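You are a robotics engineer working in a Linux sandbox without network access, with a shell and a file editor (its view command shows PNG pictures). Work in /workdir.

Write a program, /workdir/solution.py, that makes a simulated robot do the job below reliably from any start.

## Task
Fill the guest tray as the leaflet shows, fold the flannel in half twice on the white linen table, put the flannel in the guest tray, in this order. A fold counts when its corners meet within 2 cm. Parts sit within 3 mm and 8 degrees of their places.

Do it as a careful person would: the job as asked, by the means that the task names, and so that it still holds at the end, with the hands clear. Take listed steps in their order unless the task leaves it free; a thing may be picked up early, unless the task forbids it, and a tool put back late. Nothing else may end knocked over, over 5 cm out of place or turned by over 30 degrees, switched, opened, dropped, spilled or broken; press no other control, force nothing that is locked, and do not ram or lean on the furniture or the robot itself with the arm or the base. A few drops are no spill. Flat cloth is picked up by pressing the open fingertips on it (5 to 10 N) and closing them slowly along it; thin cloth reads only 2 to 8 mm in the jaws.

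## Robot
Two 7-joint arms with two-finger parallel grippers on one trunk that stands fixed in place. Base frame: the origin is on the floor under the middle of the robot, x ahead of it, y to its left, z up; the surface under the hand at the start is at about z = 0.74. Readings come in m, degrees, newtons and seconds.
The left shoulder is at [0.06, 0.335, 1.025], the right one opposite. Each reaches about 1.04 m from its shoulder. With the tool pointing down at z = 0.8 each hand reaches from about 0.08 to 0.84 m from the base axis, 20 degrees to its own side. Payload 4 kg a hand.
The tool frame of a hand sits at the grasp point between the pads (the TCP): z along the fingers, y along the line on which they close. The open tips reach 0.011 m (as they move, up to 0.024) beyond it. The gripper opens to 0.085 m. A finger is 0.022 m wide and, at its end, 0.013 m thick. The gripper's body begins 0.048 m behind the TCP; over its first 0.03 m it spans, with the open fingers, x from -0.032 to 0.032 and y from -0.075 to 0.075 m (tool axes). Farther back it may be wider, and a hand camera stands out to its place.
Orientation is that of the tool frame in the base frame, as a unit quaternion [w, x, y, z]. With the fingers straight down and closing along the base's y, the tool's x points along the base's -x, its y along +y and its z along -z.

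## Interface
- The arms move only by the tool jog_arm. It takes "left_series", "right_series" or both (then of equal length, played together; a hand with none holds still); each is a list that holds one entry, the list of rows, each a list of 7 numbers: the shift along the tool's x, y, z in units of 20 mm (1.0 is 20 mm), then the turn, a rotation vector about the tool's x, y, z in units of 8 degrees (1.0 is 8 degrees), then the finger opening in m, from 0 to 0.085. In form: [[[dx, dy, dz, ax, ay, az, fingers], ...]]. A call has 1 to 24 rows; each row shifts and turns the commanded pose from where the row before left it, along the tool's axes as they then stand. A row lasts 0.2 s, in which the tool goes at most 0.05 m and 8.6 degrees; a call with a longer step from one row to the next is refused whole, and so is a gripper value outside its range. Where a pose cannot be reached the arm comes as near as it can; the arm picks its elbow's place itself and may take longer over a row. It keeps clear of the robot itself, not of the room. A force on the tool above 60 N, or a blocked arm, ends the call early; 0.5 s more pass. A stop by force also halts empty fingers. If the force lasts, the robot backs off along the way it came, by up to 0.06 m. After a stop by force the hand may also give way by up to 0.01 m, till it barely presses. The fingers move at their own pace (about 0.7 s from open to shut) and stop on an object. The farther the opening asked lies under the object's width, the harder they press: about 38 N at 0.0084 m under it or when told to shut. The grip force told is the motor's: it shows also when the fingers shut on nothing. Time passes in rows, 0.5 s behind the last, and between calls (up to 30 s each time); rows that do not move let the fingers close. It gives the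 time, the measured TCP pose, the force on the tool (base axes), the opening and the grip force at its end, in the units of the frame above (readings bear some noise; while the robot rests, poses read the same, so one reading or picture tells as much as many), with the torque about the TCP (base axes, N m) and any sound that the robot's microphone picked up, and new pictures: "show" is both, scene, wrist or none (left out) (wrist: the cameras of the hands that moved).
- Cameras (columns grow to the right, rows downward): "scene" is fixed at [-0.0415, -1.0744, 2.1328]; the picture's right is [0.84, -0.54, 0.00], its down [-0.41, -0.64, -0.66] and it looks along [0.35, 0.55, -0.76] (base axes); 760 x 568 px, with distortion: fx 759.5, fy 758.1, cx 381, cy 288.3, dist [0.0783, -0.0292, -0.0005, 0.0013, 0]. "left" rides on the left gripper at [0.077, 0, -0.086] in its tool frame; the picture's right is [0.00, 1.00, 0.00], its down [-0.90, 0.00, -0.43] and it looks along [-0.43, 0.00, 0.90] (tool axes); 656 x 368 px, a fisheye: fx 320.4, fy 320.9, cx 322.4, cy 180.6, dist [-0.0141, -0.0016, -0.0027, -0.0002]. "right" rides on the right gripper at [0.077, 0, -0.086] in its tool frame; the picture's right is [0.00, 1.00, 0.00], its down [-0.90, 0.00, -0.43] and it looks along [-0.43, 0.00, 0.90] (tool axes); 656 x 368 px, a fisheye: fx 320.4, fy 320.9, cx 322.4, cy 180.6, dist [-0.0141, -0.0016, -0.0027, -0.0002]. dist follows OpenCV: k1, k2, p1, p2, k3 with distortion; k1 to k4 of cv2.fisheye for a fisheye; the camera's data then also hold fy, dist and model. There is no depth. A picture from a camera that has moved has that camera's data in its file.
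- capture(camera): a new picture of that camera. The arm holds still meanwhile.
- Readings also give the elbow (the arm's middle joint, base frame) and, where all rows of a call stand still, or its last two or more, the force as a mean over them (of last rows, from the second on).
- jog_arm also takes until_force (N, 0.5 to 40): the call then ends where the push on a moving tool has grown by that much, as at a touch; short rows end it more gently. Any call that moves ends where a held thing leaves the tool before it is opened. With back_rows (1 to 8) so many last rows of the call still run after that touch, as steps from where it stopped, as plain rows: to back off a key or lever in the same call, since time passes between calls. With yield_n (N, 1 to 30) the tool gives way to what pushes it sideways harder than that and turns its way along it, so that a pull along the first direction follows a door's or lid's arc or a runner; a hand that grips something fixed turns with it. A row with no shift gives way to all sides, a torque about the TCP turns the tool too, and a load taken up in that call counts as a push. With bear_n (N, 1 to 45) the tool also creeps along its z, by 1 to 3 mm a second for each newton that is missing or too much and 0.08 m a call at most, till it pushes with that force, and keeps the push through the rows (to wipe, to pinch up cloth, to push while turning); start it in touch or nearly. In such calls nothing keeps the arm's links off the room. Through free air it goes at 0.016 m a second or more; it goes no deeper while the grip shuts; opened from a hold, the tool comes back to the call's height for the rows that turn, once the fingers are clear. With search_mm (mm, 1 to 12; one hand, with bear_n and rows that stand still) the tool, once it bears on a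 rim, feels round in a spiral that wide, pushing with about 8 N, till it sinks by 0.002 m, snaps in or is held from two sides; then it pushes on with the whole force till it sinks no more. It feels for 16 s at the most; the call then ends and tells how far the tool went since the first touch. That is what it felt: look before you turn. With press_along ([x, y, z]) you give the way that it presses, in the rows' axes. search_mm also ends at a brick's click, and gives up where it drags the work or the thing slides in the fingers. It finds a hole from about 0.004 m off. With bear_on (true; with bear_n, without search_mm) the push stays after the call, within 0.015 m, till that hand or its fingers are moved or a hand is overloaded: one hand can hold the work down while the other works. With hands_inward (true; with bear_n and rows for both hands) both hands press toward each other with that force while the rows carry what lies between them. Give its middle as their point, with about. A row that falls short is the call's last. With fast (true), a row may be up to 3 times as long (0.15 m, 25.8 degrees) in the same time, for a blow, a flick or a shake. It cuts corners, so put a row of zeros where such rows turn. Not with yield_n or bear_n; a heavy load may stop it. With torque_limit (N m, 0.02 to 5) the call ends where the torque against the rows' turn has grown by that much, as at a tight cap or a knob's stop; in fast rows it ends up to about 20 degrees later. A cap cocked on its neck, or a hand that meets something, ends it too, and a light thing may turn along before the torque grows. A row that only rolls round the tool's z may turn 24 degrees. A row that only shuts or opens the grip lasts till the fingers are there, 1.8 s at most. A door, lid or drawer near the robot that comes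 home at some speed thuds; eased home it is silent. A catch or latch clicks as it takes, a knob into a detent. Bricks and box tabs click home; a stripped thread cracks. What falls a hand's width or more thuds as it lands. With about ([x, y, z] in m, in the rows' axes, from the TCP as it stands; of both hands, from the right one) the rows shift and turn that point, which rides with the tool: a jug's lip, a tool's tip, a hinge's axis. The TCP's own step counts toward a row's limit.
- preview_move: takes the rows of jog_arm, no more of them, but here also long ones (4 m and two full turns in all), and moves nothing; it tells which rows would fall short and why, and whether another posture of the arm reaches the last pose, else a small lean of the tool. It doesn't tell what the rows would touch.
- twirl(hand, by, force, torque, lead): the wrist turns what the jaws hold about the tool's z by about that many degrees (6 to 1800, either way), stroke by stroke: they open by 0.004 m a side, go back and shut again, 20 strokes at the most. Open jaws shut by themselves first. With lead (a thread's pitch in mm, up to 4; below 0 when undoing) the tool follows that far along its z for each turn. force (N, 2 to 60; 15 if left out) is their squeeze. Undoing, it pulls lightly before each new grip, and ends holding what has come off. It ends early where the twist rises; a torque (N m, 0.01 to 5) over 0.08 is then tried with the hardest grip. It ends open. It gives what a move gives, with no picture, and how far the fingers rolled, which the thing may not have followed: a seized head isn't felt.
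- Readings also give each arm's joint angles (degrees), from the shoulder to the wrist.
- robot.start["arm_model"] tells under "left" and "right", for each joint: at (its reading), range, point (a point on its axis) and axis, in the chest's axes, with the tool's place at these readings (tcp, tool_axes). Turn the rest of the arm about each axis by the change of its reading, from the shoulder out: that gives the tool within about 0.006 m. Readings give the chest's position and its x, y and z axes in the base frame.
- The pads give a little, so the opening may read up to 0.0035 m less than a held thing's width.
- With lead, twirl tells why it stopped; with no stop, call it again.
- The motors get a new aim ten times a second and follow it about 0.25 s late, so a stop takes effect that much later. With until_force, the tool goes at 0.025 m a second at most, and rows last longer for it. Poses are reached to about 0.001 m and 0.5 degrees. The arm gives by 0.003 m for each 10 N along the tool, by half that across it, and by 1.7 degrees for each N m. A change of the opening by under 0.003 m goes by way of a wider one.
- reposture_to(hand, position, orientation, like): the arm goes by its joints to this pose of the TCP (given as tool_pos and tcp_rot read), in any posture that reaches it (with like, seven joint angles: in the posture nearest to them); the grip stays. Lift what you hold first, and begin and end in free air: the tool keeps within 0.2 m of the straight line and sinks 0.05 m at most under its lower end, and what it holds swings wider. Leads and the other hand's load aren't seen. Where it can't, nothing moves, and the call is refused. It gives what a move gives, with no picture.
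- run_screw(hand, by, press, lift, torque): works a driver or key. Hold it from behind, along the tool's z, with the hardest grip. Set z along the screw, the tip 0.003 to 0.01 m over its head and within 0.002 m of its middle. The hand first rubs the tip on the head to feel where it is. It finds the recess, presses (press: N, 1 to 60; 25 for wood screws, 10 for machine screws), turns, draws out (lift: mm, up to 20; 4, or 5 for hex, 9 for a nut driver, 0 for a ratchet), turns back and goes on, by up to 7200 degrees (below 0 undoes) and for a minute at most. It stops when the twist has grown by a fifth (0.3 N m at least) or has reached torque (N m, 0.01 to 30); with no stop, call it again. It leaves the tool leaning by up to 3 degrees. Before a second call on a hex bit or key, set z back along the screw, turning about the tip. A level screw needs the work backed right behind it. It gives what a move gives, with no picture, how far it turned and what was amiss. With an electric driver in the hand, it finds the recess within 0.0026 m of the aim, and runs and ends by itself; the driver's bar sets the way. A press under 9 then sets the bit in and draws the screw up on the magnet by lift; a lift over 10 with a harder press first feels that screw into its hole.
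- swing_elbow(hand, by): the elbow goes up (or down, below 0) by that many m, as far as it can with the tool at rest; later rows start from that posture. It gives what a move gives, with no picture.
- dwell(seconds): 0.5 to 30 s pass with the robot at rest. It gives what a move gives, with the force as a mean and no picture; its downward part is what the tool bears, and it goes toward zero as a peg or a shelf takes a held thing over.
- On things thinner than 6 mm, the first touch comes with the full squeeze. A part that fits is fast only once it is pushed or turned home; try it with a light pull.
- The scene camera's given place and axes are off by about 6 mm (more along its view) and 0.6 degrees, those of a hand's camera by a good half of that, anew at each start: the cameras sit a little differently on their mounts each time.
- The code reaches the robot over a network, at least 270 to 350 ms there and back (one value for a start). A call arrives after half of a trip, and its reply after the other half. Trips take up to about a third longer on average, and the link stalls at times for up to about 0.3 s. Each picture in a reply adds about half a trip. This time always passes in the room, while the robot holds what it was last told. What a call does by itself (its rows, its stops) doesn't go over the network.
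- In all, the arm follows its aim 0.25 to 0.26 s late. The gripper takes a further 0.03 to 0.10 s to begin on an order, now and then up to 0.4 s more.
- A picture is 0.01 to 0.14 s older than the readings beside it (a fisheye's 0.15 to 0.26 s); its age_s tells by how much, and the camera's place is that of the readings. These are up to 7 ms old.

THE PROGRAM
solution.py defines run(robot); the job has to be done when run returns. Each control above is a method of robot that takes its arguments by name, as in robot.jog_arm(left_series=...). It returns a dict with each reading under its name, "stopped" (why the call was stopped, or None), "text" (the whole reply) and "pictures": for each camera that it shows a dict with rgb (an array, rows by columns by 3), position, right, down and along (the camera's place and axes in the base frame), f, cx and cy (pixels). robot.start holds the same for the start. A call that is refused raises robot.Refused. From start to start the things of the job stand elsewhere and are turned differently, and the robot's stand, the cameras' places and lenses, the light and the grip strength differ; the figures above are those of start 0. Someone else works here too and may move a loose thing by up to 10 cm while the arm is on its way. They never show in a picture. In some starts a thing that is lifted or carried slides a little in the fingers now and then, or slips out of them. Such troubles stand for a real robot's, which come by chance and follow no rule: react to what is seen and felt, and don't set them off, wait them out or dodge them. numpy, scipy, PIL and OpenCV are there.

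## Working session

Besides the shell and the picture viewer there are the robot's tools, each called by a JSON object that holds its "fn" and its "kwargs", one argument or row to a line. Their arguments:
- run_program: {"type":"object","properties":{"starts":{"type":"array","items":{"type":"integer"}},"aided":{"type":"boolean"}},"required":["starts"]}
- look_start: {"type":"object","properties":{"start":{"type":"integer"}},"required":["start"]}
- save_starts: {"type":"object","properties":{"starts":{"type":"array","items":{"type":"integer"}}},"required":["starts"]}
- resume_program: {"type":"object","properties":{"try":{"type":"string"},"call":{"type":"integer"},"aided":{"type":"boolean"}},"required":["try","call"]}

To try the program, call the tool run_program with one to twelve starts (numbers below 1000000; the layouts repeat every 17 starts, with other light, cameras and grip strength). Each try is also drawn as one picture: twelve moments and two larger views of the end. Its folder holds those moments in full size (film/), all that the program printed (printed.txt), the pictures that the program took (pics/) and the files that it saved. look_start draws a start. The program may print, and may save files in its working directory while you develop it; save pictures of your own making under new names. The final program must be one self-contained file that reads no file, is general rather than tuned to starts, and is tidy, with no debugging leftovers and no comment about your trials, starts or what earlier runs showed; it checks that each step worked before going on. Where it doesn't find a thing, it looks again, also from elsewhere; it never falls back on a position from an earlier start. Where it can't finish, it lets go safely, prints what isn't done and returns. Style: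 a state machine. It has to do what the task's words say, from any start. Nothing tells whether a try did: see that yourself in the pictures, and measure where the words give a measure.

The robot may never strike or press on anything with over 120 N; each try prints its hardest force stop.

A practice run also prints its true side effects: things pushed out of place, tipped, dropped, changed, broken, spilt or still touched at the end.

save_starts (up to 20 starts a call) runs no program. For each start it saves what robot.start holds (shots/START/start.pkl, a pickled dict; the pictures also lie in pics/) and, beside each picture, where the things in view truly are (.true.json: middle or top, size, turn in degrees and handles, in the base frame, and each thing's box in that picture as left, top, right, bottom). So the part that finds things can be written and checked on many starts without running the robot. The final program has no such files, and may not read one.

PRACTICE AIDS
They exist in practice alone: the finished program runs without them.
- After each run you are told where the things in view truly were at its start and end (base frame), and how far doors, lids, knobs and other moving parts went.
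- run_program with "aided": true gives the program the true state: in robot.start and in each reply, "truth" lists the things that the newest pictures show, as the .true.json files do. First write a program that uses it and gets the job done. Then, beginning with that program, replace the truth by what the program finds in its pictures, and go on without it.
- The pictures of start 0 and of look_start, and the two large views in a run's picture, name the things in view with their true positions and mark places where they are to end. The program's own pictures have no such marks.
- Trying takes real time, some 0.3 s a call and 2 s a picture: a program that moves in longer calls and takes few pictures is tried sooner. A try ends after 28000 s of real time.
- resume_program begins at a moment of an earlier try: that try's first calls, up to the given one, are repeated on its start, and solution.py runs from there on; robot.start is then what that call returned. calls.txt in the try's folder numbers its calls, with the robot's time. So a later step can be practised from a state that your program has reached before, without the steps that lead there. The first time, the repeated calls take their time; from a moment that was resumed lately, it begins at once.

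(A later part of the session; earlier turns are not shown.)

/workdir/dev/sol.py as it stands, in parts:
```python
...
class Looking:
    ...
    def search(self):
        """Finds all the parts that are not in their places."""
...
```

```bash
cd /workdir && sed -n 99,127p runs/059_start172/log.txt | grep -v " view " | sed -e 's/  */ /g' | cut -c1-170; cat dev/p2_plan.py | sed -n 1,230p
```

```text
 289.2 plan dish right price 1.8 tilt 15 >15 w 0.004 lean 0>0 facing 41>85 from [612.5 -217.2 738.0] to [512.8 -38.3 746.0]
 289.2 PICK call 102
 293.5 fit check_part dish [36] share 0.75 n 218 d [0.4 -0.2 0.0] [0.0 0.0 0.2]
 305.1 PLACE call 108
 307.7 fit check_tray tray [37] share 1.00 n 208 d [-0.6 -0.2 0.0] [0.0 0.0 0.0]
 317.5 call 113 r [536.4 -60.0 786.7] F[-2.2, -0.6, 7.1] T[-0.15, 0.05, 0.01] gap 4.1
 319.3 call 114 r [537.6 -60.4 786.1] F[1.0, -0.4, 3.5] T[-0.03, 0.0, -0.01] gap 10.6
 323.8 fit check_tray tray [38] share 1.00 n 237 d [0.2 0.4 0.0] [0.0 0.0 0.0]
 323.8 fit check_part dish [38] share 0.84 n 227 d [-1.2 -0.2 0.0] [-0.0 0.0 0.2]
 323.8 CHOOSE call 116
 323.8 plan soap right price 1.9 tilt 25 >25 w 0.036 lean 0>0 facing 40>85 from [560.1 -342.8 740.0] to [511.8 -38.1 760.0]
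 323.8 PICK call 116
 327.6 fit check_part soap [39] share 0.96 n 72 d [-0.1 0.4 0.0] [0.0 0.0 -0.9]
 338.7 PLACE call 122
 342.1 fit check_tray tray [40] share 1.00 n 231 d [-0.1 -0.6 0.0] [0.0 0.0 -0.0]
 354.6 fit check_tray tray [41] share 1.00 n 289 d [0.1 0.4 0.0] [0.0 0.0 0.0]
 354.6 fit check_part soap [41] share 0.96 n 77 d [-2.5 1.4 0.0] [-0.0 0.0 0.3]
 364.2 sightings soap [42, 43, 44] 6s [509.2 -36.9 771.0] lean 0
 364.2 CHOOSE call 132
 364.2 plan blue bottle right price 0.1 tilt 0 >0 w 0.028 lean 0>0 facing -5>15 from [453.6 -29.4 746.0] to [644.3 -8.7 746.0]


# ---------------------------------------------------------------------------
# The arms and the hands
# ---------------------------------------------------------------------------

UPPER_ARM, FOREARM, WRIST_TO_TCP = 0.421, 0.314, 0.3095
CAMERA = np.array([0.077, 0.0, -0.086])
CAMERA_AXIS = unit(np.array([-0.43, 0.0, 0.903]))
WIDE = 0.085
PAD_HALF, FINGER = 0.011, 0.013       # a fingertip's half width and its thickness


def shoulder(hand):
    return np.array([0.06, 0.335 * SIDE[hand], 1.025])


def posture(hand, tool):
    """The joint angles with the elbow up, and the wrist's distance from the shoulder."""
    mirror = np.diag([1.0, -SIDE[hand], 1.0])
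    wrist = mirror @ (tool.p - WRIST_TO_TCP * tool.R[:, 2] - shoulder(hand))
    span = np.linalg.norm(wrist)
    bend = np.arccos(np.clip((span ** 2 - UPPER_ARM ** 2 - FOREARM ** 2) / (2 * UPPER_ARM * FOREARM), -1, 1))
    lift = np.arccos(wrist[2] / span) - np.arctan2(FOREARM * np.sin(bend), UPPER_ARM + FOREARM * np.cos(bend))
    q1, q2, q4 = azimuth(wrist), np.degrees(lift), np.degrees(bend)
    rest = (rot("z", q1) @ rot("y", q2 + q4)).T @ mirror @ tool.R @ mirror @ rot("z", 180)
    q5 = wrap(-azimuth(rest[:, 2]), 180)
    rest = rot("z", q5) @ rest
    q6 = np.degrees(np.arctan2(rest[0, 2], rest[2, 2]))
    q7 = -azimuth((rot("y", -q6) @ rest)[:, 0])
    return np.array([q1, q2, 0.0, q4, q5, q6, q7]), span


def strain(hand, tool):
    """How awkward a tool pose is for the arm: near 0 when easy, infinite when out of reach."""
    q, span = posture(hand, tool)
    roll = abs(q[6]) if abs(q[5]) > 30 else abs(wrap(q[4] + q[6]))
    if not 0.28 < span < 0.725 or abs(q[5]) > 110 or roll > 150 or abs(q[0]) > 85:
        return np.inf
    excess = np.array([(span - 0.70) / 0.02, (0.34 - span) / 0.06, (abs(q[5]) - 95) / 15,
                       (15 - abs(q[5])) / 25, (roll - 100) / 40, (abs(q[4]) - 50) / 50])
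    return float(np.sum(np.maximum(excess, 0) ** 2) + 0.1 * (roll / 100) ** 2)


def cramp(hand, tool):
    """A further price for poses in which the arm is drawn in or its wrist is nearly straight."""
    q, span = posture(hand, tool)
    return max(0.0, (0.45 - span) / 0.05) ** 2 + min(4.0, max(0.0, (30 - q[5]) / 20) ** 2)


def tip_reach(opening):
    """How far the fingertips reach beyond the TCP."""
    return np.sqrt(0.0575 ** 2 - (opening / 2 - 0.0055) ** 2) - 0.033


def hand_boxes(opening):
    """The hand as boxes (x, y and z ranges) in the tool's frame."""
    y, tip = opening / 2, tip_reach(opening)
    finger = [((-PAD_HALF, PAD_HALF), (y, y + 0.013), (tip - 0.04, tip)),
              ((-0.016, 0.016), (y, y + 0.029), (tip - 0.057, tip - 0.04)),
              ((-0.014, 0.014), (0.055, 0.073), (-0.09, -0.032))]
    mirrored = [(xs, (-ys[1], -ys[0]), zs) for xs, ys, zs in finger]
    return finger + mirrored + [((-0.02, 0.02), (-0.05, 0.05), (-0.068, -0.046)),
                                ((-0.032, 0.032), (-0.04, 0.04), (-0.095, -0.068)),
                                ((-0.053, -0.028), (-0.018, 0.018), (-0.112, -0.075)),
                                ((0.058, 0.094), (-0.016, 0.016), (-0.11, -0.076)),
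                                ((0.03, 0.079), (-0.048, 0.048), (-0.153, -0.133)),
                                ((-0.038, 0.038), (-0.038, 0.038), (-0.2, -0.095))]


@cache
def hand_points(opening):
    """Points all over the hand's surface."""
    points = []
    for box in hand_boxes(opening):
        spacing = 0.012 if box[2][1] > -0.06 else 0.024
        ticks = [np.linspace(low, high, int(np.ceil((high - low) / spacing - 0.1)) + 1) for low, high in box]
        points += [point for point in product(*ticks) if any(c in ends for c, ends in zip(point, box))]
    return np.array(points)


def facing_of(tool):
    """The azimuth of the hand's camera side, whatever the tilt."""
    return azimuth(tool.R[:, 1]) + 90


def sweep(hand, start, goal, wrist_roll=None):
    """Poses from start to goal that turn the way round which the last joint allows."""
    def bearing(tool):
        return azimuth(tool.p - WRIST_TO_TCP * tool.R[:, 2] - shoulder(hand))

    first, last = (wrap(facing_of(tool) - bearing(tool)) for tool in (start, goal))
    if wrist_roll is not None and abs(first) > 110 and first * wrist_roll * SIDE[hand] > 0:
        first -= 360 * np.sign(first)
    turn = last - first + wrap(bearing(goal) - bearing(start))
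    rest = Rotation.from_matrix((rot("z", turn) @ start.R).T @ goal.R).as_rotvec()
    count = int(max(abs(turn) / 30, np.linalg.norm(goal.p - start.p) / 0.12, np.linalg.norm(rest) / 0.5)) + 1
    return [Pose(start.p + s * (goal.p - start.p),
                 rot("z", s * turn) @ start.R @ Rotation.from_rotvec(s * rest).as_matrix())
            for s in np.arange(1, count + 1) / count]


# ---------------------------------------------------------------------------
# Planning a carry
# ---------------------------------------------------------------------------

TILTS = (0, 15, 25, 35, 45, 55)
CRUISE = TABLE + 0.115        # the hand and its load pass over everything at this height
PICK_PLAY, PLACE_PLAY = 0.018, 0.007   # how much wider than the part the fingers open
BITE = 0.006                  # how far the fingertips reach beyond where they hold something low

Carry = namedtuple("Carry", "price hand width pick place goal")


def first_of(option):
    return option[0]


def distance_to_side(prism, points):
    """The distance of points, given in the prism's frame, from its outer side (below 0 inside)."""
    over = np.abs(points[..., :2]) - [prism.half_x - prism.corner, prism.half_y - prism.corner]
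    return np.linalg.norm(np.maximum(over, 0), axis=-1) + np.minimum(over.max(-1), 0) - prism.corner


def distance_to(prism, points):
    side = distance_to_side(prism, points)
    if prism.wall:
        side = np.abs(side + prism.wall / 2) - prism.wall / 2
    beyond = np.abs(points[..., 2] - prism.top / 2) - prism.top / 2
    return np.hypot(np.maximum(side, 0), np.maximum(beyond, 0)) + np.minimum(np.maximum(side, beyond), 0)


class Clutter:
    """What stands on the table, as the hand has to see it."""

    def __init__(self, table_edge):
        self.table_edge = table_edge
        self.items = []

    def add(self, pose, prisms, slack=0.0):
        """`slack` tells how much nearer than usual the hand may come."""
        self.items += [(pose, prism, slack) for prism in prisms]

    def clearance(self, points, target):
        """The least distance from each set of points (..., n, 3) to anything."""
        height = points[..., 2] - TABLE
        foot = max(self.table_edge + LEAFLET_FOOT, target[0] + 0.055)
        least = np.minimum(height + 0.008, 0.87 * (foot + LEAFLET_SLOPE * height - points[..., 0]))
        for pose, prism, slack in self.items:
            if np.linalg.norm((pose.p - target)[:2]) < 0.25 + max(prism[:2]):
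                least = np.minimum(least, distance_to(prism, pose.inverse()(points)) + slack)
        return least.min(-1)


def grasp(grip, facing, tilt):
    """The tool's pose in the part's frame."""
    R = pointing(facing, tilt)
    bite = 0.011 if grip.low > 0.02 else BITE
    height = grip.low + bite * np.cos(np.radians(tilt)) + PAD_HALF * np.sin(np.radians(tilt))
    return Pose(np.array([*grip.xy, height]) - (tip_reach(grip.width) - bite) * R[:, 2], R)


def aloft(tool, part, pose):
    """The tool lifted till the part, which it holds at `pose`, is at cruising height."""
    return tool.raised(CRUISE - part.foot(pose))


def grasp_prices(hand, part, pose, tools, opening, clutter):
    """The price of each tool pose for taking the part at `pose`, or leaving it there."""
    prices = np.array([max(strain(hand, tool), strain(hand, aloft(tool, part, pose))) for tool in tools])
    usable = np.flatnonzero(np.isfinite(prices))
    if len(usable):
        shape = hand_points(min(WIDE, opening))
        points = np.array([tools[i](shape) for i in usable])
        room = clutter.clearance(points, pose.p)
        inside = np.min([distance_to(prism, pose.inverse()(points)).min(-1) for prism in part.prisms], axis=0)
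        prices[usable] += np.where((room < 0.003) | (inside < 0.001), np.inf,
                                   (np.maximum(0.013 - room, 0) / 0.006) ** 2)
    return prices


def cheapest(carries, part, source):
    """The cheapest of the carries in which the arm also gets from one end to the other."""
    for carry in sorted(carries, key=first_of):
        way = sweep(carry.hand, aloft(carry.pick, part, source), aloft(carry.place, part, carry.goal))
        if np.isfinite(carry.price) and all(np.isfinite(strain(carry.hand, tool)) for tool in way):
            return carry
    return None


def plan_carry(hands, part, source, goals, clutter):
    """The cheapest way to bring a standing part from `source` to one of the poses `goals`."""
    carries = []
    for hand, grip, tilt in product(hands, part.grips, TILTS):
        holds = [grasp(grip, facing, tilt) for facing in grip.facings or range(0, 360, 10)]
        picks = [source * hold for hold in holds]
        pick_prices = grasp_prices(hand, part, source, picks, grip.width + PICK_PLAY, clutter)
        for goal in goals if np.isfinite(pick_prices).any() else ():
            places = [goal.raised(part.drop) * hold for hold in holds]
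            place_prices = grasp_prices(hand, part, goal, places, grip.width + PLACE_PLAY, clutter)
            pairs = ([(i, i) for i in range(len(holds))] if grip.facings else
                     product(np.argsort(pick_prices)[:4], np.argsort(place_prices)[:4]))
            for i, j in pairs:
                turn = abs(wrap(facing_of(picks[i]) - facing_of(places[j])))
                carries.append(Carry(grip.price + tilt / 50 + turn / 400 + pick_prices[i] + place_prices[j],
                                     hand, grip.width, picks[i], places[j], Pose(goal.p, places[j].R @ holds[i].R.T)))
    return cheapest(carries, part, source)


def fallen_grasps(part):
    """Tool poses that close across the middle of a fallen part, level or nearly, with the widths that they hold."""
    pose, up = part.pose, part.pose.R[2]
    around = (0, 90, 180, 270) if part.oblong else azimuth(up) + np.array([0, 70, 90, 110, 180, 250, 270, 290])
    for axis in [heading(angle) for angle in around] + [UP, -UP]:
        extent, closing = part.cloud @ axis, pose.R @ axis
        if abs(closing[2]) > 0.35 or np.ptp(extent) > WIDE - 0.005:
            continue
        middle = pose(part.middle + ((extent.min() + extent.max()) / 2 - part.middle @ axis) * axis)
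        for tilt in range(-40, 71, 10):
            R = pointing(azimuth(closing) + 90, tilt, -np.degrees(np.arcsin(closing[2])))
            tool = Pose(middle - (tip_reach(np.ptp(extent)) - BITE) * R[:, 2], R)
            lowest = tool(hand_points(min(WIDE, np.ptp(extent) + PLACE_PLAY)))[:, 2].min()
            yield tool.raised(np.clip(part.foot(pose) + 0.003 - lowest, 0.0, 0.005)), np.ptp(extent)


def plan_turn(hands, part, angle, stops, clutter):
    """The cheapest way to turn a fallen part upwards by `angle` and leave it at one of the points `stops`.

    A part that is left lying gets its top to the right, from where it is easy to set up.
    """
```

```bash
cd /workdir && cat dev/calls.py; python3 dev/calls.py 059 172 117 130 right; cat > tmp/t.py <<'EOF'
import re,glob
for d in sorted(glob.glob('runs/05[29]_start*')):
    t=open(d+'/log.txt').read().split('\n')
    for i,l in enumerate(t):
        if 'plan soap' in l and re.search(r' 7[56]\d\.\d\]$',l) and not l.strip().endswith('746.0]'):
            nxt=[x for x in t[i+1:i+16] if 'check_part soap' in x or 'check_tray' in x or 'force on' in x]
            print(d[5:],' '.join(l.split()[3:14:1]).replace('price','').replace('lean 0>0',''), l.split('facing')[1].split()[0],'|',' '.join(re.sub(r'.*share (\S+) n \d+ d \[(\S+ \S+) .*\] \[.* (\S+)\]',r'[\2 \3]',x) if 'share' in x else 'TOUCH' for x in nxt[:5]))
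            break
EOF
python3 tmp/t.py
```

```text
import sys,re
run,s,a,b=sys.argv[1],sys.argv[2],int(sys.argv[3]),int(sys.argv[4])
T=re.split(r'^--- (\d+)\n',open(f'/workdir/runs/{run}_start{s}/texts.txt').read(),flags=re.M)
for n,t in zip(T[1::2],T[2::2]):
    if a<=int(n)<=b:
        h=sys.argv[5]; g=lambda k:(re.search(h+'_'+k+r': (.*)',t) or [0,''])[1]
        rest=[l for l in t.splitlines() if not re.match(r'(left_|right_|t:|chest|truth|picture|\s*$)',l)]
        print(n,g('tool_pos'),g('joint angles'),' '.join(rest)[:260])
117 [0.5441, -0.3563, 0.8904] [-32.4, 28.5, -22.4, 110.3, -19.5, 29.4, 70.0] right joints allow a turn about the tool's z of: [280.0, -180.0]
118 [0.5453, -0.3551, 0.8893] [-31.7, 28.5, -22.0, 110.5, -19.7, 28.8, 69.0] right joints allow a turn about the tool's z of: [280.0, -180.0]
119 [0.5455, -0.3548, 0.7755] [-33.4, 44.1, -25.3, 115.2, -18.9, 9.8, 74.5] right joints allow a turn about the tool's z of: [300.0, -190.0]
120 [0.5451, -0.3546, 0.774] [-33.4, 44.2, -25.4, 115.3, -18.9, 9.5, 74.5] right joints allow a turn about the tool's z of: [300.0, -190.0]
121 [0.545, -0.3546, 0.7741] [-33.4, 44.2, -25.4, 115.3, -18.9, 9.5, 74.5] right joints allow a turn about the tool's z of: [300.0, -190.0]
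122 [0.5446, -0.3543, 0.8884] [-30.9, 28.1, -20.9, 111.2, -21.5, 28.2, 70.7] right joints allow a turn about the tool's z of: [280.0, -180.0]
123 [0.5103, -0.0566, 0.896] [-1.4, 35.8, -29.6, 97.9, -8.7, 38.7, 69.7] right joints allow a turn about the tool's z of: [290.0, -170.0]
124 [0.5114, -0.0582, 0.8397] [-1.2, 41.8, -29.2, 100.6, -7.4, 31.0, 71.9] right joints allow a turn about the tool's z of: [290.0, -160.0]
125 [0.5106, -0.0585, 0.8036] [-0.7, 45.6, -28.6, 102.2, -6.7, 25.8, 72.5] right joints allow a turn about the tool's z of: [300.0, -160.0]
126 [0.5102, -0.0578, 0.7999] [-0.6, 46.1, -28.5, 102.3, -6.6, 25.1, 72.6] right joints allow a turn about the tool's z of: [300.0, -160.0]
127 [0.5092, -0.0571, 0.8022] [-0.6, 45.9, -28.7, 102.2, -6.5, 25.7, 72.7] right joints allow a turn about the tool's z of: [300.0, -160.0]
128 [0.5115, -0.0576, 0.8951] [-0.6, 35.5, -28.5, 98.1, -9.2, 38.3, 70.2] right joints allow a turn about the tool's z of: [290.0, -170.0]
129 [0.5115, -0.0575, 0.8938] [-0.7, 35.7, -28.6, 98.1, -9.2, 38.3, 70.2] right joints allow a turn about the tool's z of: [290.0, -170.0]
130 [0.5047, -0.0129, 0.9411] [20.9, 37.2, -20.8, 76.3, 8.2, 66.0, 62.3] right joints allow a turn about the tool's z of: [280.0, -150.0]
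052_start19 right  1.9 tilt 25 w 0.036 (-0.012, 0) facing 41>85 41>85 | [0.3 -0.4 -0.5] [0.0 -0.5 -0.0] [-0.1 0.3 0.0] [0.3 -0.3 0.1]
052_start20 left  1.9 tilt 25 w 0.036 (0.012, 0) facing 249>249 249>249 | [-0.2 0.5 0.7] [-0.2 -0.6 0.1] [0.4 0.6 0.0] [-0.2 -0.1 -0.2]
052_start22 right  1.9 tilt 25 w 0.036 (-0.012, 0) facing 26>75 26>75 | [0.1 0.1 -0.6] [-0.0 -0.3 0.0] [-0.1 -0.1 -0.0] [1.0 -0.3 -0.3]
052_start23 right  1.5 tilt 25 w 0.036 (0.012, 0) facing 64>64 64>64 | [-0.1 0.5 0.9] [-0.1 0.7 -0.1] [0.0 -0.1 0.0] [-0.3 -0.7 0.2]
052_start25 right  2.4 tilt 25 w 0.036 (-0.012, 0) facing -66>-72 -66>-72 | [1.3 -0.2 -0.2] [0.0 -0.2 0.0] [0.2 -0.0 0.0] [-0.7 0.9 0.0]
052_start26 right  3.2 tilt 55 w 0.056 (0, 0) facing 21>-19 21>-19 | [-0.2 0.2 0.4] [-0.7 -0.1 0.1] [-0.6 0.8 -0.1] [-0.7 -0.6 -0.1]
052_start30 left  1.6 tilt 25 w 0.036 (0.012, 0) facing -84>-84 -84>-84 | [0.6 -0.1 1.4] [1.7 0.4 0.0] [0.7 -1.8 -0.2] [1.1 2.2 0.2]
052_start32 left  2.0 tilt 35 w 0.036 (-0.012, 0) facing 267>267 267>267 | [0.1 0.1 0.7] [-0.5 0.3 0.2] [0.1 -0.2 0.0] [-1.4 1.2 -0.3]
052_start33 left  2.5 tilt 25 w 0.036 (0.012, 0) facing 259>260 259>260 | [-0.5 1.3 0.2] [-0.1 -0.0 -0.1] [0.5 0.1 -0.0] [0.8 -0.8 -1.2]
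059_start170 left  1.3 tilt 25 >25 w 0.036  facing -71>-72 | [-0.2 -0.8 -0.5] [-0.3 -0.3 0.0] [0.2 0.0 -0.0] [0.6 0.7 0.6] [0.0 0.3 -0.1]
059_start171 left  1.9 tilt 25 >25 w 0.036  facing -81>-81 | [-0.2 1.8 0.2] [-2.0 -1.1 0.5] [-0.3 0.6 0.3] [-0.2 -1.6 -0.4] [2.6 0.2 -0.4]
059_start172 right  1.9 tilt 25 >25 w 0.036  facing 40>85 | [-0.1 0.4 -0.9] [-0.1 -0.6 -0.0] [0.1 0.4 0.0] [-2.5 1.4 0.3]
059_start173 left  1.7 tilt 25 >25 w 0.036  facing 248>249 | [-0.9 0.3 -1.2] [-0.4 0.5 0.3] [-0.7 -0.3 -0.3] [1.0 1.7 0.2] [0.2 -0.2 -0.0]
059_start174 left  1.4 tilt 35 >35 w 0.036  facing -78>-78 | [-0.9 0.6 1.0] [-0.8 -0.4 0.1] [0.2 0.3 0.1] [-1.2 0.7 -0.6] [-0.0 -0.6 -0.3]
059_start176 right  2.5 tilt 25 >25 w 0.036  facing -32>64 | [0.7 -0.3 -0.9] [0.5 -0.3 -0.0] [-0.0 0.2 0.0] [-0.1 0.6 0.2] [-0.4 0.0 -0.0]
059_start177 left  1.8 tilt 25 >25 w 0.036  facing -89>-89 | [0.1 0.7 1.3] [-0.8 0.4 0.0] [-0.2 -0.0 0.0] [0.8 2.3 -0.3]
059_start179 right  3.2 tilt 55 >55 w 0.056  facing 22>-19 | [0.2 0.1 -0.3] [0.3 -0.9 0.5] [0.4 -0.2 0.3] [-0.4 0.1 0.3]
059_start183 left  1.5 tilt 25 >25 w 0.036  facing -84>-84 | [0.2 0.3 0.8] [0.0 -0.2 0.3] [0.3 0.3 0.1] [-0.4 0.4 -0.2] [-0.2 0.6 -0.2]
059_start184 left  1.5 tilt 25 >25 w 0.036  facing 270>-90 | [-0.4 0.1 0.3] [-0.5 -0.2 0.0] [0.3 -0.4 -0.1] [-1.3 0.8 0.0] [-0.0 0.2 0.0]
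059_start185 right  2.8 tilt 55 >55 w 0.056  facing 17>-3 | [-0.3 0.0 -0.1] [-0.7 -0.3 -0.3] [-0.2 0.1 -0.0] [-0.5 0.3 0.6]
059_start186 left  2.4 tilt 25 >25 w 0.036  facing 259>260 | [-0.2 0.3 0.5] [-0.4 -0.0 -0.0] [-0.0 -0.1 -0.0] [-0.6 0.6 0.2] [0.7 -0.3 -0.0]
```

```bash
cd /workdir && awk '($1>758 && $1<790) || ($1>884 && $1<920) || ($1>1039 && $1<1075)' runs/059_start171/log.txt | grep -v " view " | sed -e 's/  */ /g' | cut -c1-150; awk '($1>966 && $1<982) || ($1>1052 && $1<1076) || ($1>1154 && $1<1200)' runs/059_start172/log.txt | grep -v " view " | sed -e 's/  */ /g' | cut -c1-150; sed -n 230,313p dev/p2_plan.py
```

```text
 758.8 fit check_tray tray [87, 88, 89] share 0.81 n 721 d [1.6 -0.4 0.0] [0.0 0.0 0.2]
 758.8 fit check_part orange bottle [87, 88, 89] share 0.72 n 194 d [0.0 -0.2 -0.0] [0.0 -0.0 0.0]
 758.8 fit check_part green bottle [87, 88, 89] share 0.69 n 195 d [-0.1 -0.1 -0.0] [0.0 -0.0 -0.0]
 758.8 fit check_part blue bottle [87, 88, 89] share 0.58 n 185 d [-0.0 -0.1 0.0] [-0.0 -0.0 0.0]
 758.8 fit check_part lid [87, 88, 89] share 0.63 n 260 d [0.1 0.1 0.0] [0.0 0.0 -0.0]
 758.8 fit check_part tumbler [87, 88, 89] share 0.56 n 272 d [-0.3 -1.3 0.0] [-0.0 -0.0 0.0]
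 758.8 CHOOSE call 247
 758.8 plan soap left price 2.7 tilt 25 >25 w 0.036 lean 0>0 facing -81>-81 from [648.1 172.9 760.0] to [648.6 175.4 757.7]
 758.8 PICK call 247
 765.8 fit check_part soap [90] share 0.93 n 80 d [-1.3 0.0 0.0] [0.0 0.0 0.0]
 775.4 call 252 l [644.9 191.8 797.5] F[1.6, 0.8, 5.3] T[-0.15, -0.05, 0.04] gap 35.9
 776.9 PLACE call 253
 778.7 fit check_tray tray [91] share 0.52 n 234 d [-1.5 -0.8 0.0] [0.0 0.0 0.1]
 778.7 SETBACK the tray is not where it was
 778.7 PUT_BACK call 254
 787.1 call 258 the force on the tool change l [643.8 191.7 800.2] F[1.0, 0.0, 0.1] T[-0.02, -0.02, -0.03] gap 35.9
 884.8 fit check_tray tray [102, 103, 104] share 0.79 n 659 d [1.0 -1.0 0.0] [0.0 0.0 0.2]
 884.8 fit check_part orange bottle [102, 103, 104] share 0.68 n 188 d [-0.1 0.4 -0.0] [-0.0 -0.0 -0.0]
 884.8 fit check_part green bottle [102, 103, 104] share 0.64 n 192 d [0.1 0.6 -0.0] [0.0 -0.0 -0.0]
 884.8 fit check_part blue bottle [102, 103, 104] share 0.62 n 183 d [-0.0 0.3 0.0] [-0.0 -0.0 0.0]
 884.8 fit check_part lid [102, 103, 104] share 0.69 n 261 d [0.1 0.1 0.0] [-0.0 0.0 0.0]
 884.8 fit check_part tumbler [102, 103, 104] share 0.49 n 255 d [0.1 1.5 0.0] [-0.0 0.0 0.0]
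 884.8 fit check_part soap [102, 103, 104] share 0.89 n 193 d [-1.3 0.2 -0.0] [0.0 0.0 -0.2]
 884.8 CHOOSE call 284
 884.8 plan soap left price 1.8 tilt 25 >25 w 0.036 lean 0>0 facing -80>-81 from [645.4 174.8 760.0] to [648.4 175.1 757.7]
 884.8 PICK call 284
 891.6 fit check_part soap [105] share 0.94 n 80 d [0.7 0.7 -0.0] [0.0 0.0 -1.1]
 901.1 call 289 l [642.0 194.7 797.5] F[-0.7, 0.5, 5.7] T[0.0, 0.1, 0.01] gap 35.9
 902.5 PLACE call 290
 904.3 fit check_tray tray [106] share 0.63 n 244 d [-2.6 -0.8 0.0] [0.0 0.0 0.1]
 911.9 call 294 the force on the tool change l [642.6 192.4 797.3] F[0.1, 0.7, 0.0] T[0.02, 0.03, 0.0] gap 35.9
 917.7 fit check_tray tray [107] share 0.68 n 293 d [0.2 0.7 0.0] [0.0 0.0 0.2]
 917.7 fit check_part soap [107] share 0.99 n 78 d [-0.9 -1.9 0.0] [-0.0 0.0 0.0]
 917.7 CHOOSE call 297
 917.7 INSPECT call 297
1039.8 fit check_tray tray [122, 123, 124] share 0.79 n 718 d [1.0 -1.0 0.0] [0.0 0.0 0.2]
1039.8 fit check_part orange bottle [122, 123, 124] share 0.73 n 195 d [-0.0 -0.0 0.0] [0.0 0.0 0.0]
1039.8 fit check_part green bottle [122, 123, 124] share 0.66 n 192 d [0.0 -0.3 0.0] [-0.0 -0.0 -0.0]
1039.8 fit check_part blue bottle [122, 123, 124] share 0.58 n 185 d [0.0 0.0 0.0] [0.0 -0.0 0.0]
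1039.8 fit check_part lid [122, 123, 124] share 0.63 n 261 d [-0.1 -0.3 0.0] [0.0 -0.0 0.0]
1039.8 fit check_part tumbler [122, 123, 124] share 0.46 n 271 d [-0.2 -0.1 0.0] [0.0 0.0 0.0]
1039.8 CHOOSE call 329
1039.8 plan soap left price 2.4 tilt 35 >35 w 0.036 lean 0>0 facing -81>-81 from [646.7 172.6 760.0] to [648.4 175.3 757.7]
1039.8 PICK call 329
1046.2 fit check_part soap [125] share 0.87 n 79 d [-1.1 0.6 0.0] [0.0 0.0 0.9]
1053.4 call 333 l [642.9 194.4 794.9] F[-1.0, 0.6, 2.5] T[0.01, 0.0, 0.0] gap 54.4
1055.7 call 334 l [643.4 195.2 797.1] F[0.6, 1.6, 6.1] T[-0.03, 0.1, -0.02] gap 36.3
1057.2 PLACE call 335
1059.1 fit check_tray tray [126] share 0.67 n 236 d [-2.3 -0.2 0.0] [0.0 0.0 0.4]
1066.5 call 339 the force on the tool change l [641.4 196.8 798.7] F[-0.2, 0.1, 0.3] T[-0.05, 0.0, 0.02] gap 36.1
1072.2 fit check_tray tray [127] share 0.68 n 249 d [-0.5 -0.4 0.0] [0.0 0.0 -0.1]
1072.2 fit check_part soap [127] share 1.00 n 77 d [-0.2 0.9 -0.0] [0.0 -0.0 -0.5]
1072.2 CHOOSE call 342
1072.2 INSPECT call 342
 967.0 fit check_tray tray [98] share 1.00 n 128 d [-0.5 -0.1 -0.0] [0.0 0.0 0.0]
 967.0 fit check_part blue bottle [98] share 0.68 n 79 d [0.7 1.0 -0.0] [0.0 0.0 0.0]
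 967.0 CHOOSE call 375
 967.0 plan soap right price 6.7 tilt 45 >45 w 0.036 lean 0>0 facing 86>85 from [509.6 -36.5 760.0] to [644.8 -8.4 746.0]
 967.0 PICK call 375
 974.0 fit check_part soap [99] share 0.99 n 76 d [-0.1 -0.3 0.0] [0.0 0.0 0.5]
 980.6 call 378 the force on the tool change r [508.2 -60.9 794.2] F[0.3, 0.5, 0.2] T[0.04, -0.03, -0.03] gap 53.8
 980.6 SETBACK the fingers met something on the way to the soap
 980.6 LET_GO call 378
1052.2 fit check_tray tray [110, 111, 112] share 0.99 n 696 d [-0.0 0.3 -0.0] [0.0 0.0 -0.0]
1052.2 fit check_part orange bottle [110, 111, 112] share 0.70 n 149 d [-0.3 -0.1 0.0] [0.0 0.0 0.0]
1052.2 fit check_part green bottle [110, 111, 112] share 0.70 n 188 d [-0.3 -0.0 0.0] [0.0 0.0 0.0]
1052.2 fit check_part blue bottle [110, 111, 112] share 0.70 n 187 d [-0.1 -0.1 0.0] [0.0 0.0 0.0]
1052.2 fit check_part lid [110, 111, 112] share 0.71 n 260 d [0.3 -0.0 -0.0] [0.0 0.0 -0.0]
1052.2 fit check_part tumbler [110, 111, 112] share 0.78 n 266 d [1.7 0.5 0.0] [0.0 0.0 0.0]
1052.2 CHOOSE call 394
1052.2 plan soap right price 6.8 tilt 45 >45 w 0.036 lean 0>0 facing 85>85 from [509.4 -36.4 760.0] to [644.5 -8.6 746.0]
1052.2 PICK call 394
1063.2 swing_elbow
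1067.9 fit check_part soap [113] share 0.96 n 77 d [0.2 -0.5 0.0] [0.0 0.0 0.8]
1074.5 call 401 the force on the tool change r [508.4 -59.7 793.8] F[0.2, 1.1, 0.3] T[-0.01, -0.03, 0.05] gap 54.0
1074.5 SETBACK the fingers met something on the way to the soap
1074.5 LET_GO call 401
1154.6 fit check_tray tray [124, 125, 126] share 0.99 n 684 d [0.1 0.1 0.0] [0.0 0.0 -0.0]
1154.6 fit check_part orange bottle [124, 125, 126] share 0.65 n 153 d [0.1 0.1 0.0] [0.0 0.0 0.0]
1154.6 fit check_part green bottle [124, 125, 126] share 0.72 n 187 d [0.0 0.1 0.0] [0.0 0.0 -0.0]
1154.6 fit check_part blue bottle [124, 125, 126] share 0.69 n 186 d [-0.0 0.0 0.0] [0.0 0.0 -0.0]
1154.6 fit check_part lid [124, 125, 126] share 0.73 n 259 d [-0.1 -0.1 -0.0] [0.0 0.0 -0.0]
1154.6 fit check_part tumbler [124, 125, 126] share 0.75 n 265 d [0.0 -0.1 0.0] [0.0 0.0 0.0]
1154.6 CHOOSE call 421
1154.6 plan soap right price 6.7 tilt 45 >45 w 0.036 lean 0>0 facing 85>85 from [509.5 -36.6 760.0] to [644.5 -8.6 746.0]
1154.6 PICK call 421
1165.6 swing_elbow
1170.2 fit check_part soap [127] share 0.99 n 76 d [-0.2 -0.4 0.0] [0.0 0.0 0.7]
1179.0 call 430 r [506.9 -61.6 795.8] F[-1.4, -1.8, 8.5] T[0.09, 0.15, 0.04] gap 35.9
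1180.5 PLACE call 431
1182.9 fit check_tray tray [128] share 0.99 n 136 d [-0.3 0.1 0.0] [0.0 0.0 -0.1]
1190.8 call 435 the force on the tool change r [641.7 -32.2 781.9] F[0.3, -0.6, -0.1] T[0.03, 0.04, 0.02] gap 35.9
1196.6 fit check_tray tray [129] share 0.99 n 125 d [0.2 -0.1 0.0] [0.0 0.0 -0.1]
1196.6 fit check_part soap [129] share 0.97 n 71 d [-1.8 1.3 0.0] [0.0 0.0 -0.0]
1196.6 CHOOSE call 438
1196.6 plan soap right price 1.4 tilt 25 >25 w 0.036 lean 0>0 facing 85>85 from [642.6 -7.6 746.0] to [511.8 -38.2 760.0]
1196.6 PICK call 438
    """
    source, carries = part.pose, []
    for hand, (pick, width), sense in product(hands, fallen_grasps(part), (-1, 1) if angle else (0,)):
        turn = Rotation.from_rotvec(sense * angle * heading(facing_of(pick) + 90), degrees=True).as_matrix()
        turned, hold = Pose(R=turn @ source.R), source.inverse() * pick
        if turned.lean > source.lean - angle + 15 or (turn @ pick.R)[2, 2] > -0.3:
            continue
        pick_price = grasp_prices(hand, part, source, [pick], width + PICK_PLAY, clutter)[0] + cramp(hand, pick)
        for stop, yaw in product(stops, range(-180, 180, 45)) if np.isfinite(pick_price) else ():
            goal = part.resting(stop, rot("z", yaw) @ turned.R, stop[2] - TABLE)
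            place = goal * hold
            price = grasp_prices(hand, part, goal, [place], width + PLACE_PLAY, clutter)[0] + cramp(hand, place)
            price += abs(yaw) / 400 + 3 * abs(pick.R[2, 1]) + 3 * (goal.lean > 80) * (1 + goal.R[1, 2])
            carries.append(Carry(pick_price + price, hand, width, pick, place, goal))
    return cheapest(carries, part, source)


# ---------------------------------------------------------------------------
# Planning the hands' poses at the flannel
# ---------------------------------------------------------------------------

# How the fingers take the flannel: their opening, how far the inner one is from the edge, how much higher
# it stands than the outer one, the most that the hand leans for that, and the push.
Pinch = namedtuple("Pinch", "opening bite step lean force")
HEM = Pinch(0.045, 0.032, 0.0026, 6, 8)       # one layer at its edge
PLEAT = Pinch(0.036, 0.05, 0.0, 0, 7)         # the top layer alone
END = Pinch(0.064, 0.055, 0.0064, 10, 10)     # two layers at their edge
BACK = Pinch(0.07, 0.045, 0.013, 20, 10)      # four layers at their crease
PLEATS = [PLEAT, Pinch(0.042, 0.06, 0.0, 0, 8), Pinch(0.05, 0.07, 0.0, 0, 9)]

Stance = namedtuple("Stance", "price tool tilt")


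def pose_prices(hand, tools, clutter, opening):
    """What each tool pose costs in strain and in nearness to things."""
    prices = np.array([strain(hand, tool) for tool in tools])
    usable = np.flatnonzero(np.isfinite(prices))
    if len(usable):
        points = np.array([tools[i](hand_points(opening)) for i in usable])
        points[..., 2] = np.maximum(points[..., 2], TABLE + 0.015)
        prices[usable] += (np.maximum(0.02 - clutter.clearance(points, tools[0].p), 0) / 0.01) ** 2
    return prices


def leaning(xy, height, towards, lean, facing, tilt):
    """A tool pose that closes along the azimuth `towards`, the fingertips trailing the hand by the angle `lean`.

    The camera faces to the left or right of that way (`facing` is 90 or -90).
    """
    R = rot("z", towards) @ rot("y", lean) @ pointing(facing, tilt)
    return Pose(on_table(xy, height) - tip_reach(0.0) * R[:, 2], R)


def hem_stance(hand, xy, height, inward, width, clutter, pitches=range(0, 35, 5)):
    """The easiest pose for a hand that holds a hem, facing the other hand `width` away, its price and its tilt."""
    tilts = [tilt for tilt in range(0, 55, 5) if tilt == 50 or width / 2 > heading(tilt) @ (0.094, -0.1, 0) + 0.017]
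    stances = list(product(tilts, pitches))
    tools = [leaning(xy, height, inward, -pitch, -90 * SIDE[hand], tilt) for tilt, pitch in stances]
    prices = pose_prices(hand, tools, clutter, 0.04) + [(abs(tilt - 20) + pitch) / 20 for tilt, pitch in stances]
    best = np.argmin(prices)
    return Stance(prices[best], tools[best], stances[best][0])


def pinching(pinch, edge, inward, facing, tilt):
    """The waypoints for a pinch at a point of the flannel's edge: the inner finger stays and the outer one comes to it."""
    return [(leaning(edge + (pinch.bite - gap / 2) * heading(inward)[:2], 0.0, inward,
                     -min(pinch.lean, np.degrees(pinch.step / (gap + FINGER))), facing, tilt), gap)
            for gap in np.linspace(pinch.opening, 0, int(pinch.opening / 0.004) + 1)]


def away(towards):
    """The facing (90 or -90) at which a hand that works across the table has its camera away from the robot."""
    return -90 if heading(towards)[1] > 0 else 90


def drawing(way, origin, towards, facing, tilt, lean=0):
    """The waypoints for a way that gives the fingertips' distances from `origin`, their heights and the openings."""
    return [(leaning(origin + on * heading(towards)[:2], height, towards, lean, facing, tilt), opening)
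            for on, height, opening in way]


def way_price(hand, way, clutter):
    """The price of the worst among a way's first, middle and last waypoints."""
    return max(pose_prices(hand, [tool], clutter, opening)[0] for tool, opening in (way[0], way[len(way) // 2], way[-1]))
```

```bash
cd /workdir && cat dev/peek_show.py dev/zoom_show.py; python3 dev/peek_show.py 059 6 table1,tray1 172 173 176 177 179 185 186 183 174 170 184
```

```text
import sys; sys.path.insert(0,'/workdir/dev')
from data import *
# usage: peek_show.py RUN ncols tags starts... : the open far corner from the close peek, 10 mm grid (up = far side, left = away from the crease)
run=sys.argv[1]; nc=int(sys.argv[2]); tags=sys.argv[3].split(','); N=1400//nc; H=.035; rows=[]
for st in sys.argv[4:]:
    R=Rec(run,st)
    for n,r in enumerate(R.v):
        if r['state'] not in tags or 'corner' not in r: continue
        c,out=map(np.array,r['corner']); v=R.view(n); far=np.array([out[1],-out[0]]); far*=np.sign(far[0])
        c=c-np.r_[.012*(out+far),0]
        a=np.linspace(H,-H,N); A,B=np.meshgrid(a,a,indexing='ij'); P=c+A[...,None]*np.r_[far,0]+B[...,None]*np.r_[out,0]
        im=v.sample(bright(v.rgb),v.project(P)).astype(np.float32); im=np.clip(im+1.5*(im-cv2.GaussianBlur(im,(0,0),6)),0,255).astype(np.uint8)
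        for g in np.arange(0,N,N/7):
            for q in np.arange(0,N,N/7): cv2.circle(im,(int(g),int(q)),1,(255,0,0),-1)
        d=(c[:2]-v.pose.p[:2])/(v.pose.p[2]-c[2])*.01
        cv2.arrowedLine(im,(N-40,N-20),(int(N-40-d@out*N/2/H),int(N-20-d@far*N/2/H)),(0,0,255),1)
        var=[l.split()[-1] for l in open(f'/workdir/runs/{run}_start{st}/log.txt') if 'variant' in l]
        cv2.putText(im,f'{st} {r["state"]} {var[0] if var else ""}',(3,12),0,.45,(255,0,255),1); rows.append(im)
save('a',grid(rows,nc))
import sys; sys.path.insert(0,'/workdir/dev')
from data import *
# usage: zoom_show.py RUN ncols tags starts... : raw pictures enlarged round the open corner; the bar is 20 mm there
run=sys.argv[1]; nc=int(sys.argv[2]); tags=sys.argv[3].split(','); N=1400//nc; rows=[]
for st in sys.argv[4:]:
    R=Rec(run,st)
    for n,r in enumerate(R.v):
        if r['state'] not in tags or 'corner' not in r: continue
        c,out=map(np.array,r['corner']); v=R.view(n); c=c-np.r_[.012*out+[.012,0],0]; k=v.focal[0]/np.linalg.norm(c-v.pose.p); h=.036*k; p=v.project(c)
        im=cv2.warpAffine(bright(v.rgb),np.array([[N/2/h,0,N/2-p[0]*N/2/h],[0,N/2/h,N/2-p[1]*N/2/h]]),(N,N),flags=cv2.INTER_CUBIC).astype(np.float32)
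        im=np.clip(im+1.2*(im-cv2.GaussianBlur(im,(0,0),5)),0,255).astype(np.uint8); cv2.line(im,(5,N-4),(5+int(N*20/72),N-4),(0,0,255),2)
        var=[l.split()[-1] for l in open(f'/workdir/runs/{run}_start{st}/log.txt') if 'variant' in l]
        cv2.putText(im,f'{st} {r["state"]} {var[0] if var else ""} {np.degrees(np.arccos(-v.pose.R[2,2])):.0f}',(3,12),0,.45,(255,0,255),1); rows.append(im)
save('a',grid(rows,nc))
```

View /workdir/tmp/a.png

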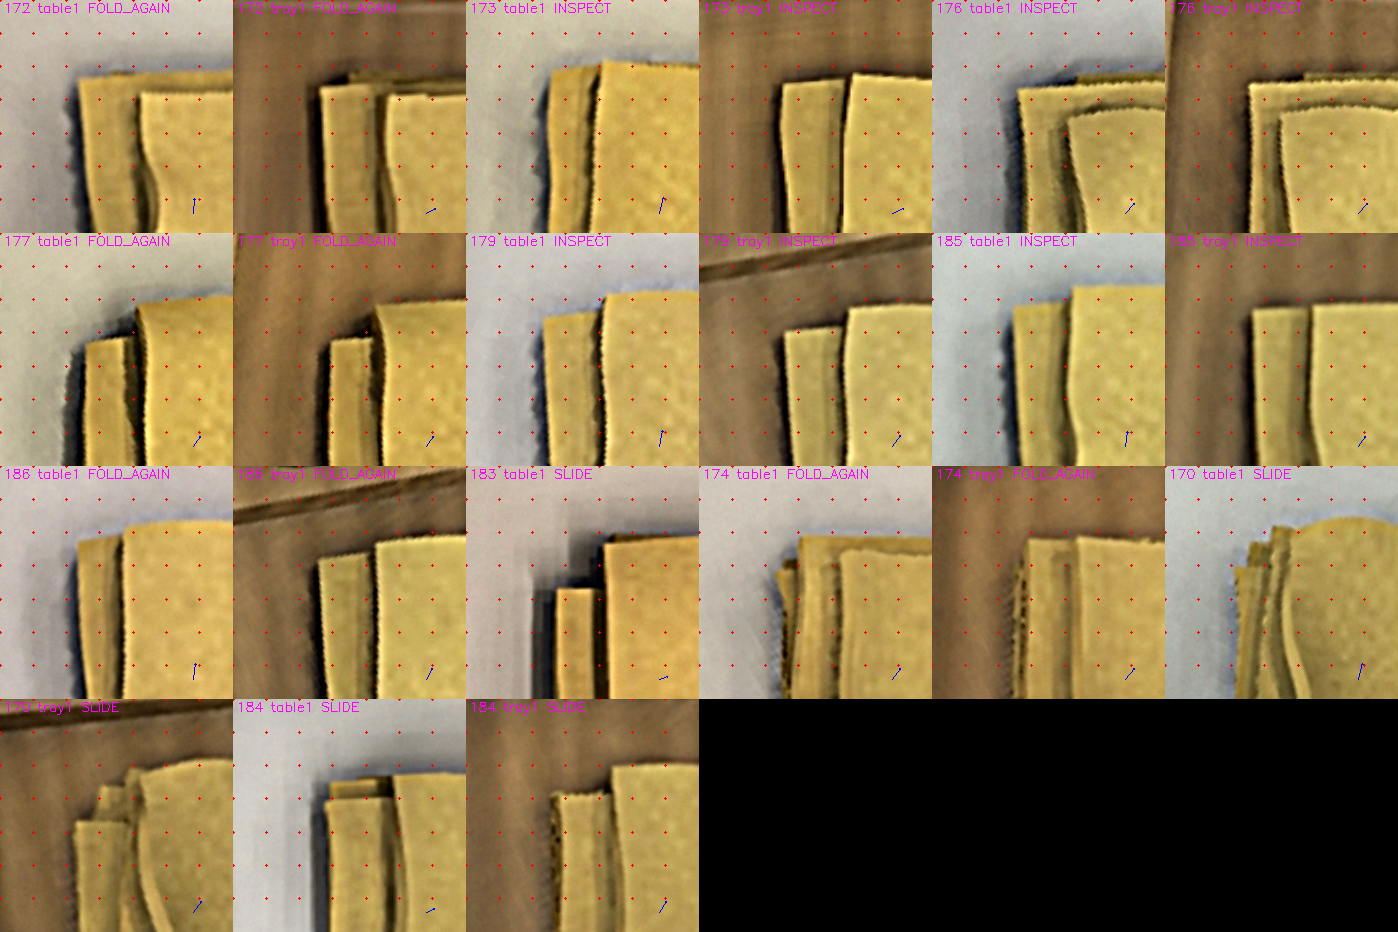

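```bash
cd /workdir && cat dev/fold1_show.py dev/fold2_show.py; python3 dev/fold1_show.py 059 4 172 173 176 177 179 185 186 183
```

```text
import sys; sys.path.insert(0,'/workdir/dev')
from data import *
# usage: fold1_show.py RUN ncols starts... : strip after fold 1 with the flat outline before it; outer end to the left
N=360; H=.17; rows=[]; run=sys.argv[1]; nc=int(sys.argv[2])
for st in sys.argv[3:]:
    R=Rec(run,st); flat=None
    for n,r in enumerate(R.v):
        if r['state']!='assess' or r['hand']!='left' or r['folds']==2 or n+1>=len(R.v): continue
        S=R.scene(n); vs=[R.view(n),R.view(n+1)]
        if not S.find_flannel(vs,LAYER*(1+r['folds'])): continue
        if r['folds']==0: flat=S.flannel; continue
        if flat is None: continue
        if n+2<len(R.v) and R.v[n+2]['state']=='assess' and R.v[n+2]['folds']==1: continue
        t=S.flannel.mean(0); side=np.sign(t[1]-r['tray'][0][1]); M=N*6//10
        A,B=np.meshgrid((M/2-np.arange(M))*2*H/N,(N/2-np.arange(N))*2*H/N,indexing='ij'); P=np.dstack([t[0]+A,t[1]+side*B,np.full_like(A,TABLE+.0066)])
        v=max(vs,key=lambda v:v.sees(v.project(P)).mean()); im=v.sample(bright(v.rgb),v.project(P))
        im=im.astype(np.float32); im=np.clip(im+1.5*(im-cv2.GaussianBlur(im,(0,0),3)),0,255).astype(np.uint8)
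        for p in flat[::4]: cv2.circle(im,(int(N/2-side*(p[1]-t[1])/2/H*N),int(M/2-(p[0]-t[0])/2/H*N)),1,(255,0,0),-1)
        cv2.line(im,(5,M-4),(5+int(.01/H*N),M-4),(0,0,255),2)
        cv2.putText(im,f'{st} {"L" if side>0 else "R"}',(3,12),0,.45,(255,0,255),1); rows.append(im); flat=None
save('a',grid(rows,nc))
import sys; sys.path.insert(0,'/workdir/dev')
from data import *
# usage: fold2_show.py RUN ncols starts... : first top view after fold 2 with the strip's outline before it; outer end to the left
N=340; H=.1; rows=[]; run=sys.argv[1]; nc=int(sys.argv[2])
for st in sys.argv[3:]:
    R=Rec(run,st); strip=None
    for n,r in enumerate(R.v):
        if r['folds']==1 and r['state']=='assess' and r['hand']=='left':
            S=R.scene(n)
            if S.find_flannel([R.view(n),R.view(n+1)],2*LAYER): strip=S.flannel
        if r['folds']==2 and 'target' in r and strip is not None:
            v=R.view(n); t=np.array(r['target']); side=np.sign(t[1]-r['tray'][0][1])
            a=np.linspace(H,-H,N); A,B=np.meshgrid(a,a,indexing='ij')
            im=v.sample(bright(v.rgb),v.project(np.dstack([t[0]+A,t[1]+side*B,np.full_like(A,t[2])])))
            im=im.astype(np.float32); im=np.clip(im+1.5*(im-cv2.GaussianBlur(im,(0,0),4)),0,255).astype(np.uint8)
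            for p in strip[::3]: cv2.circle(im,(int((H-side*(p[1]-t[1]))/2/H*N),int((H-(p[0]-t[0]))/2/H*N)),1,(255,0,0),-1)
            cv2.line(im,(5,N-4),(5+int(.01/H*N),N-4),(0,0,255),2)
            cv2.putText(im,f'{st} {"L" if side>0 else "R"}',(3,12),0,.45,(255,0,255),1); rows.append(im); strip=None
save('a',grid(rows,nc))
```

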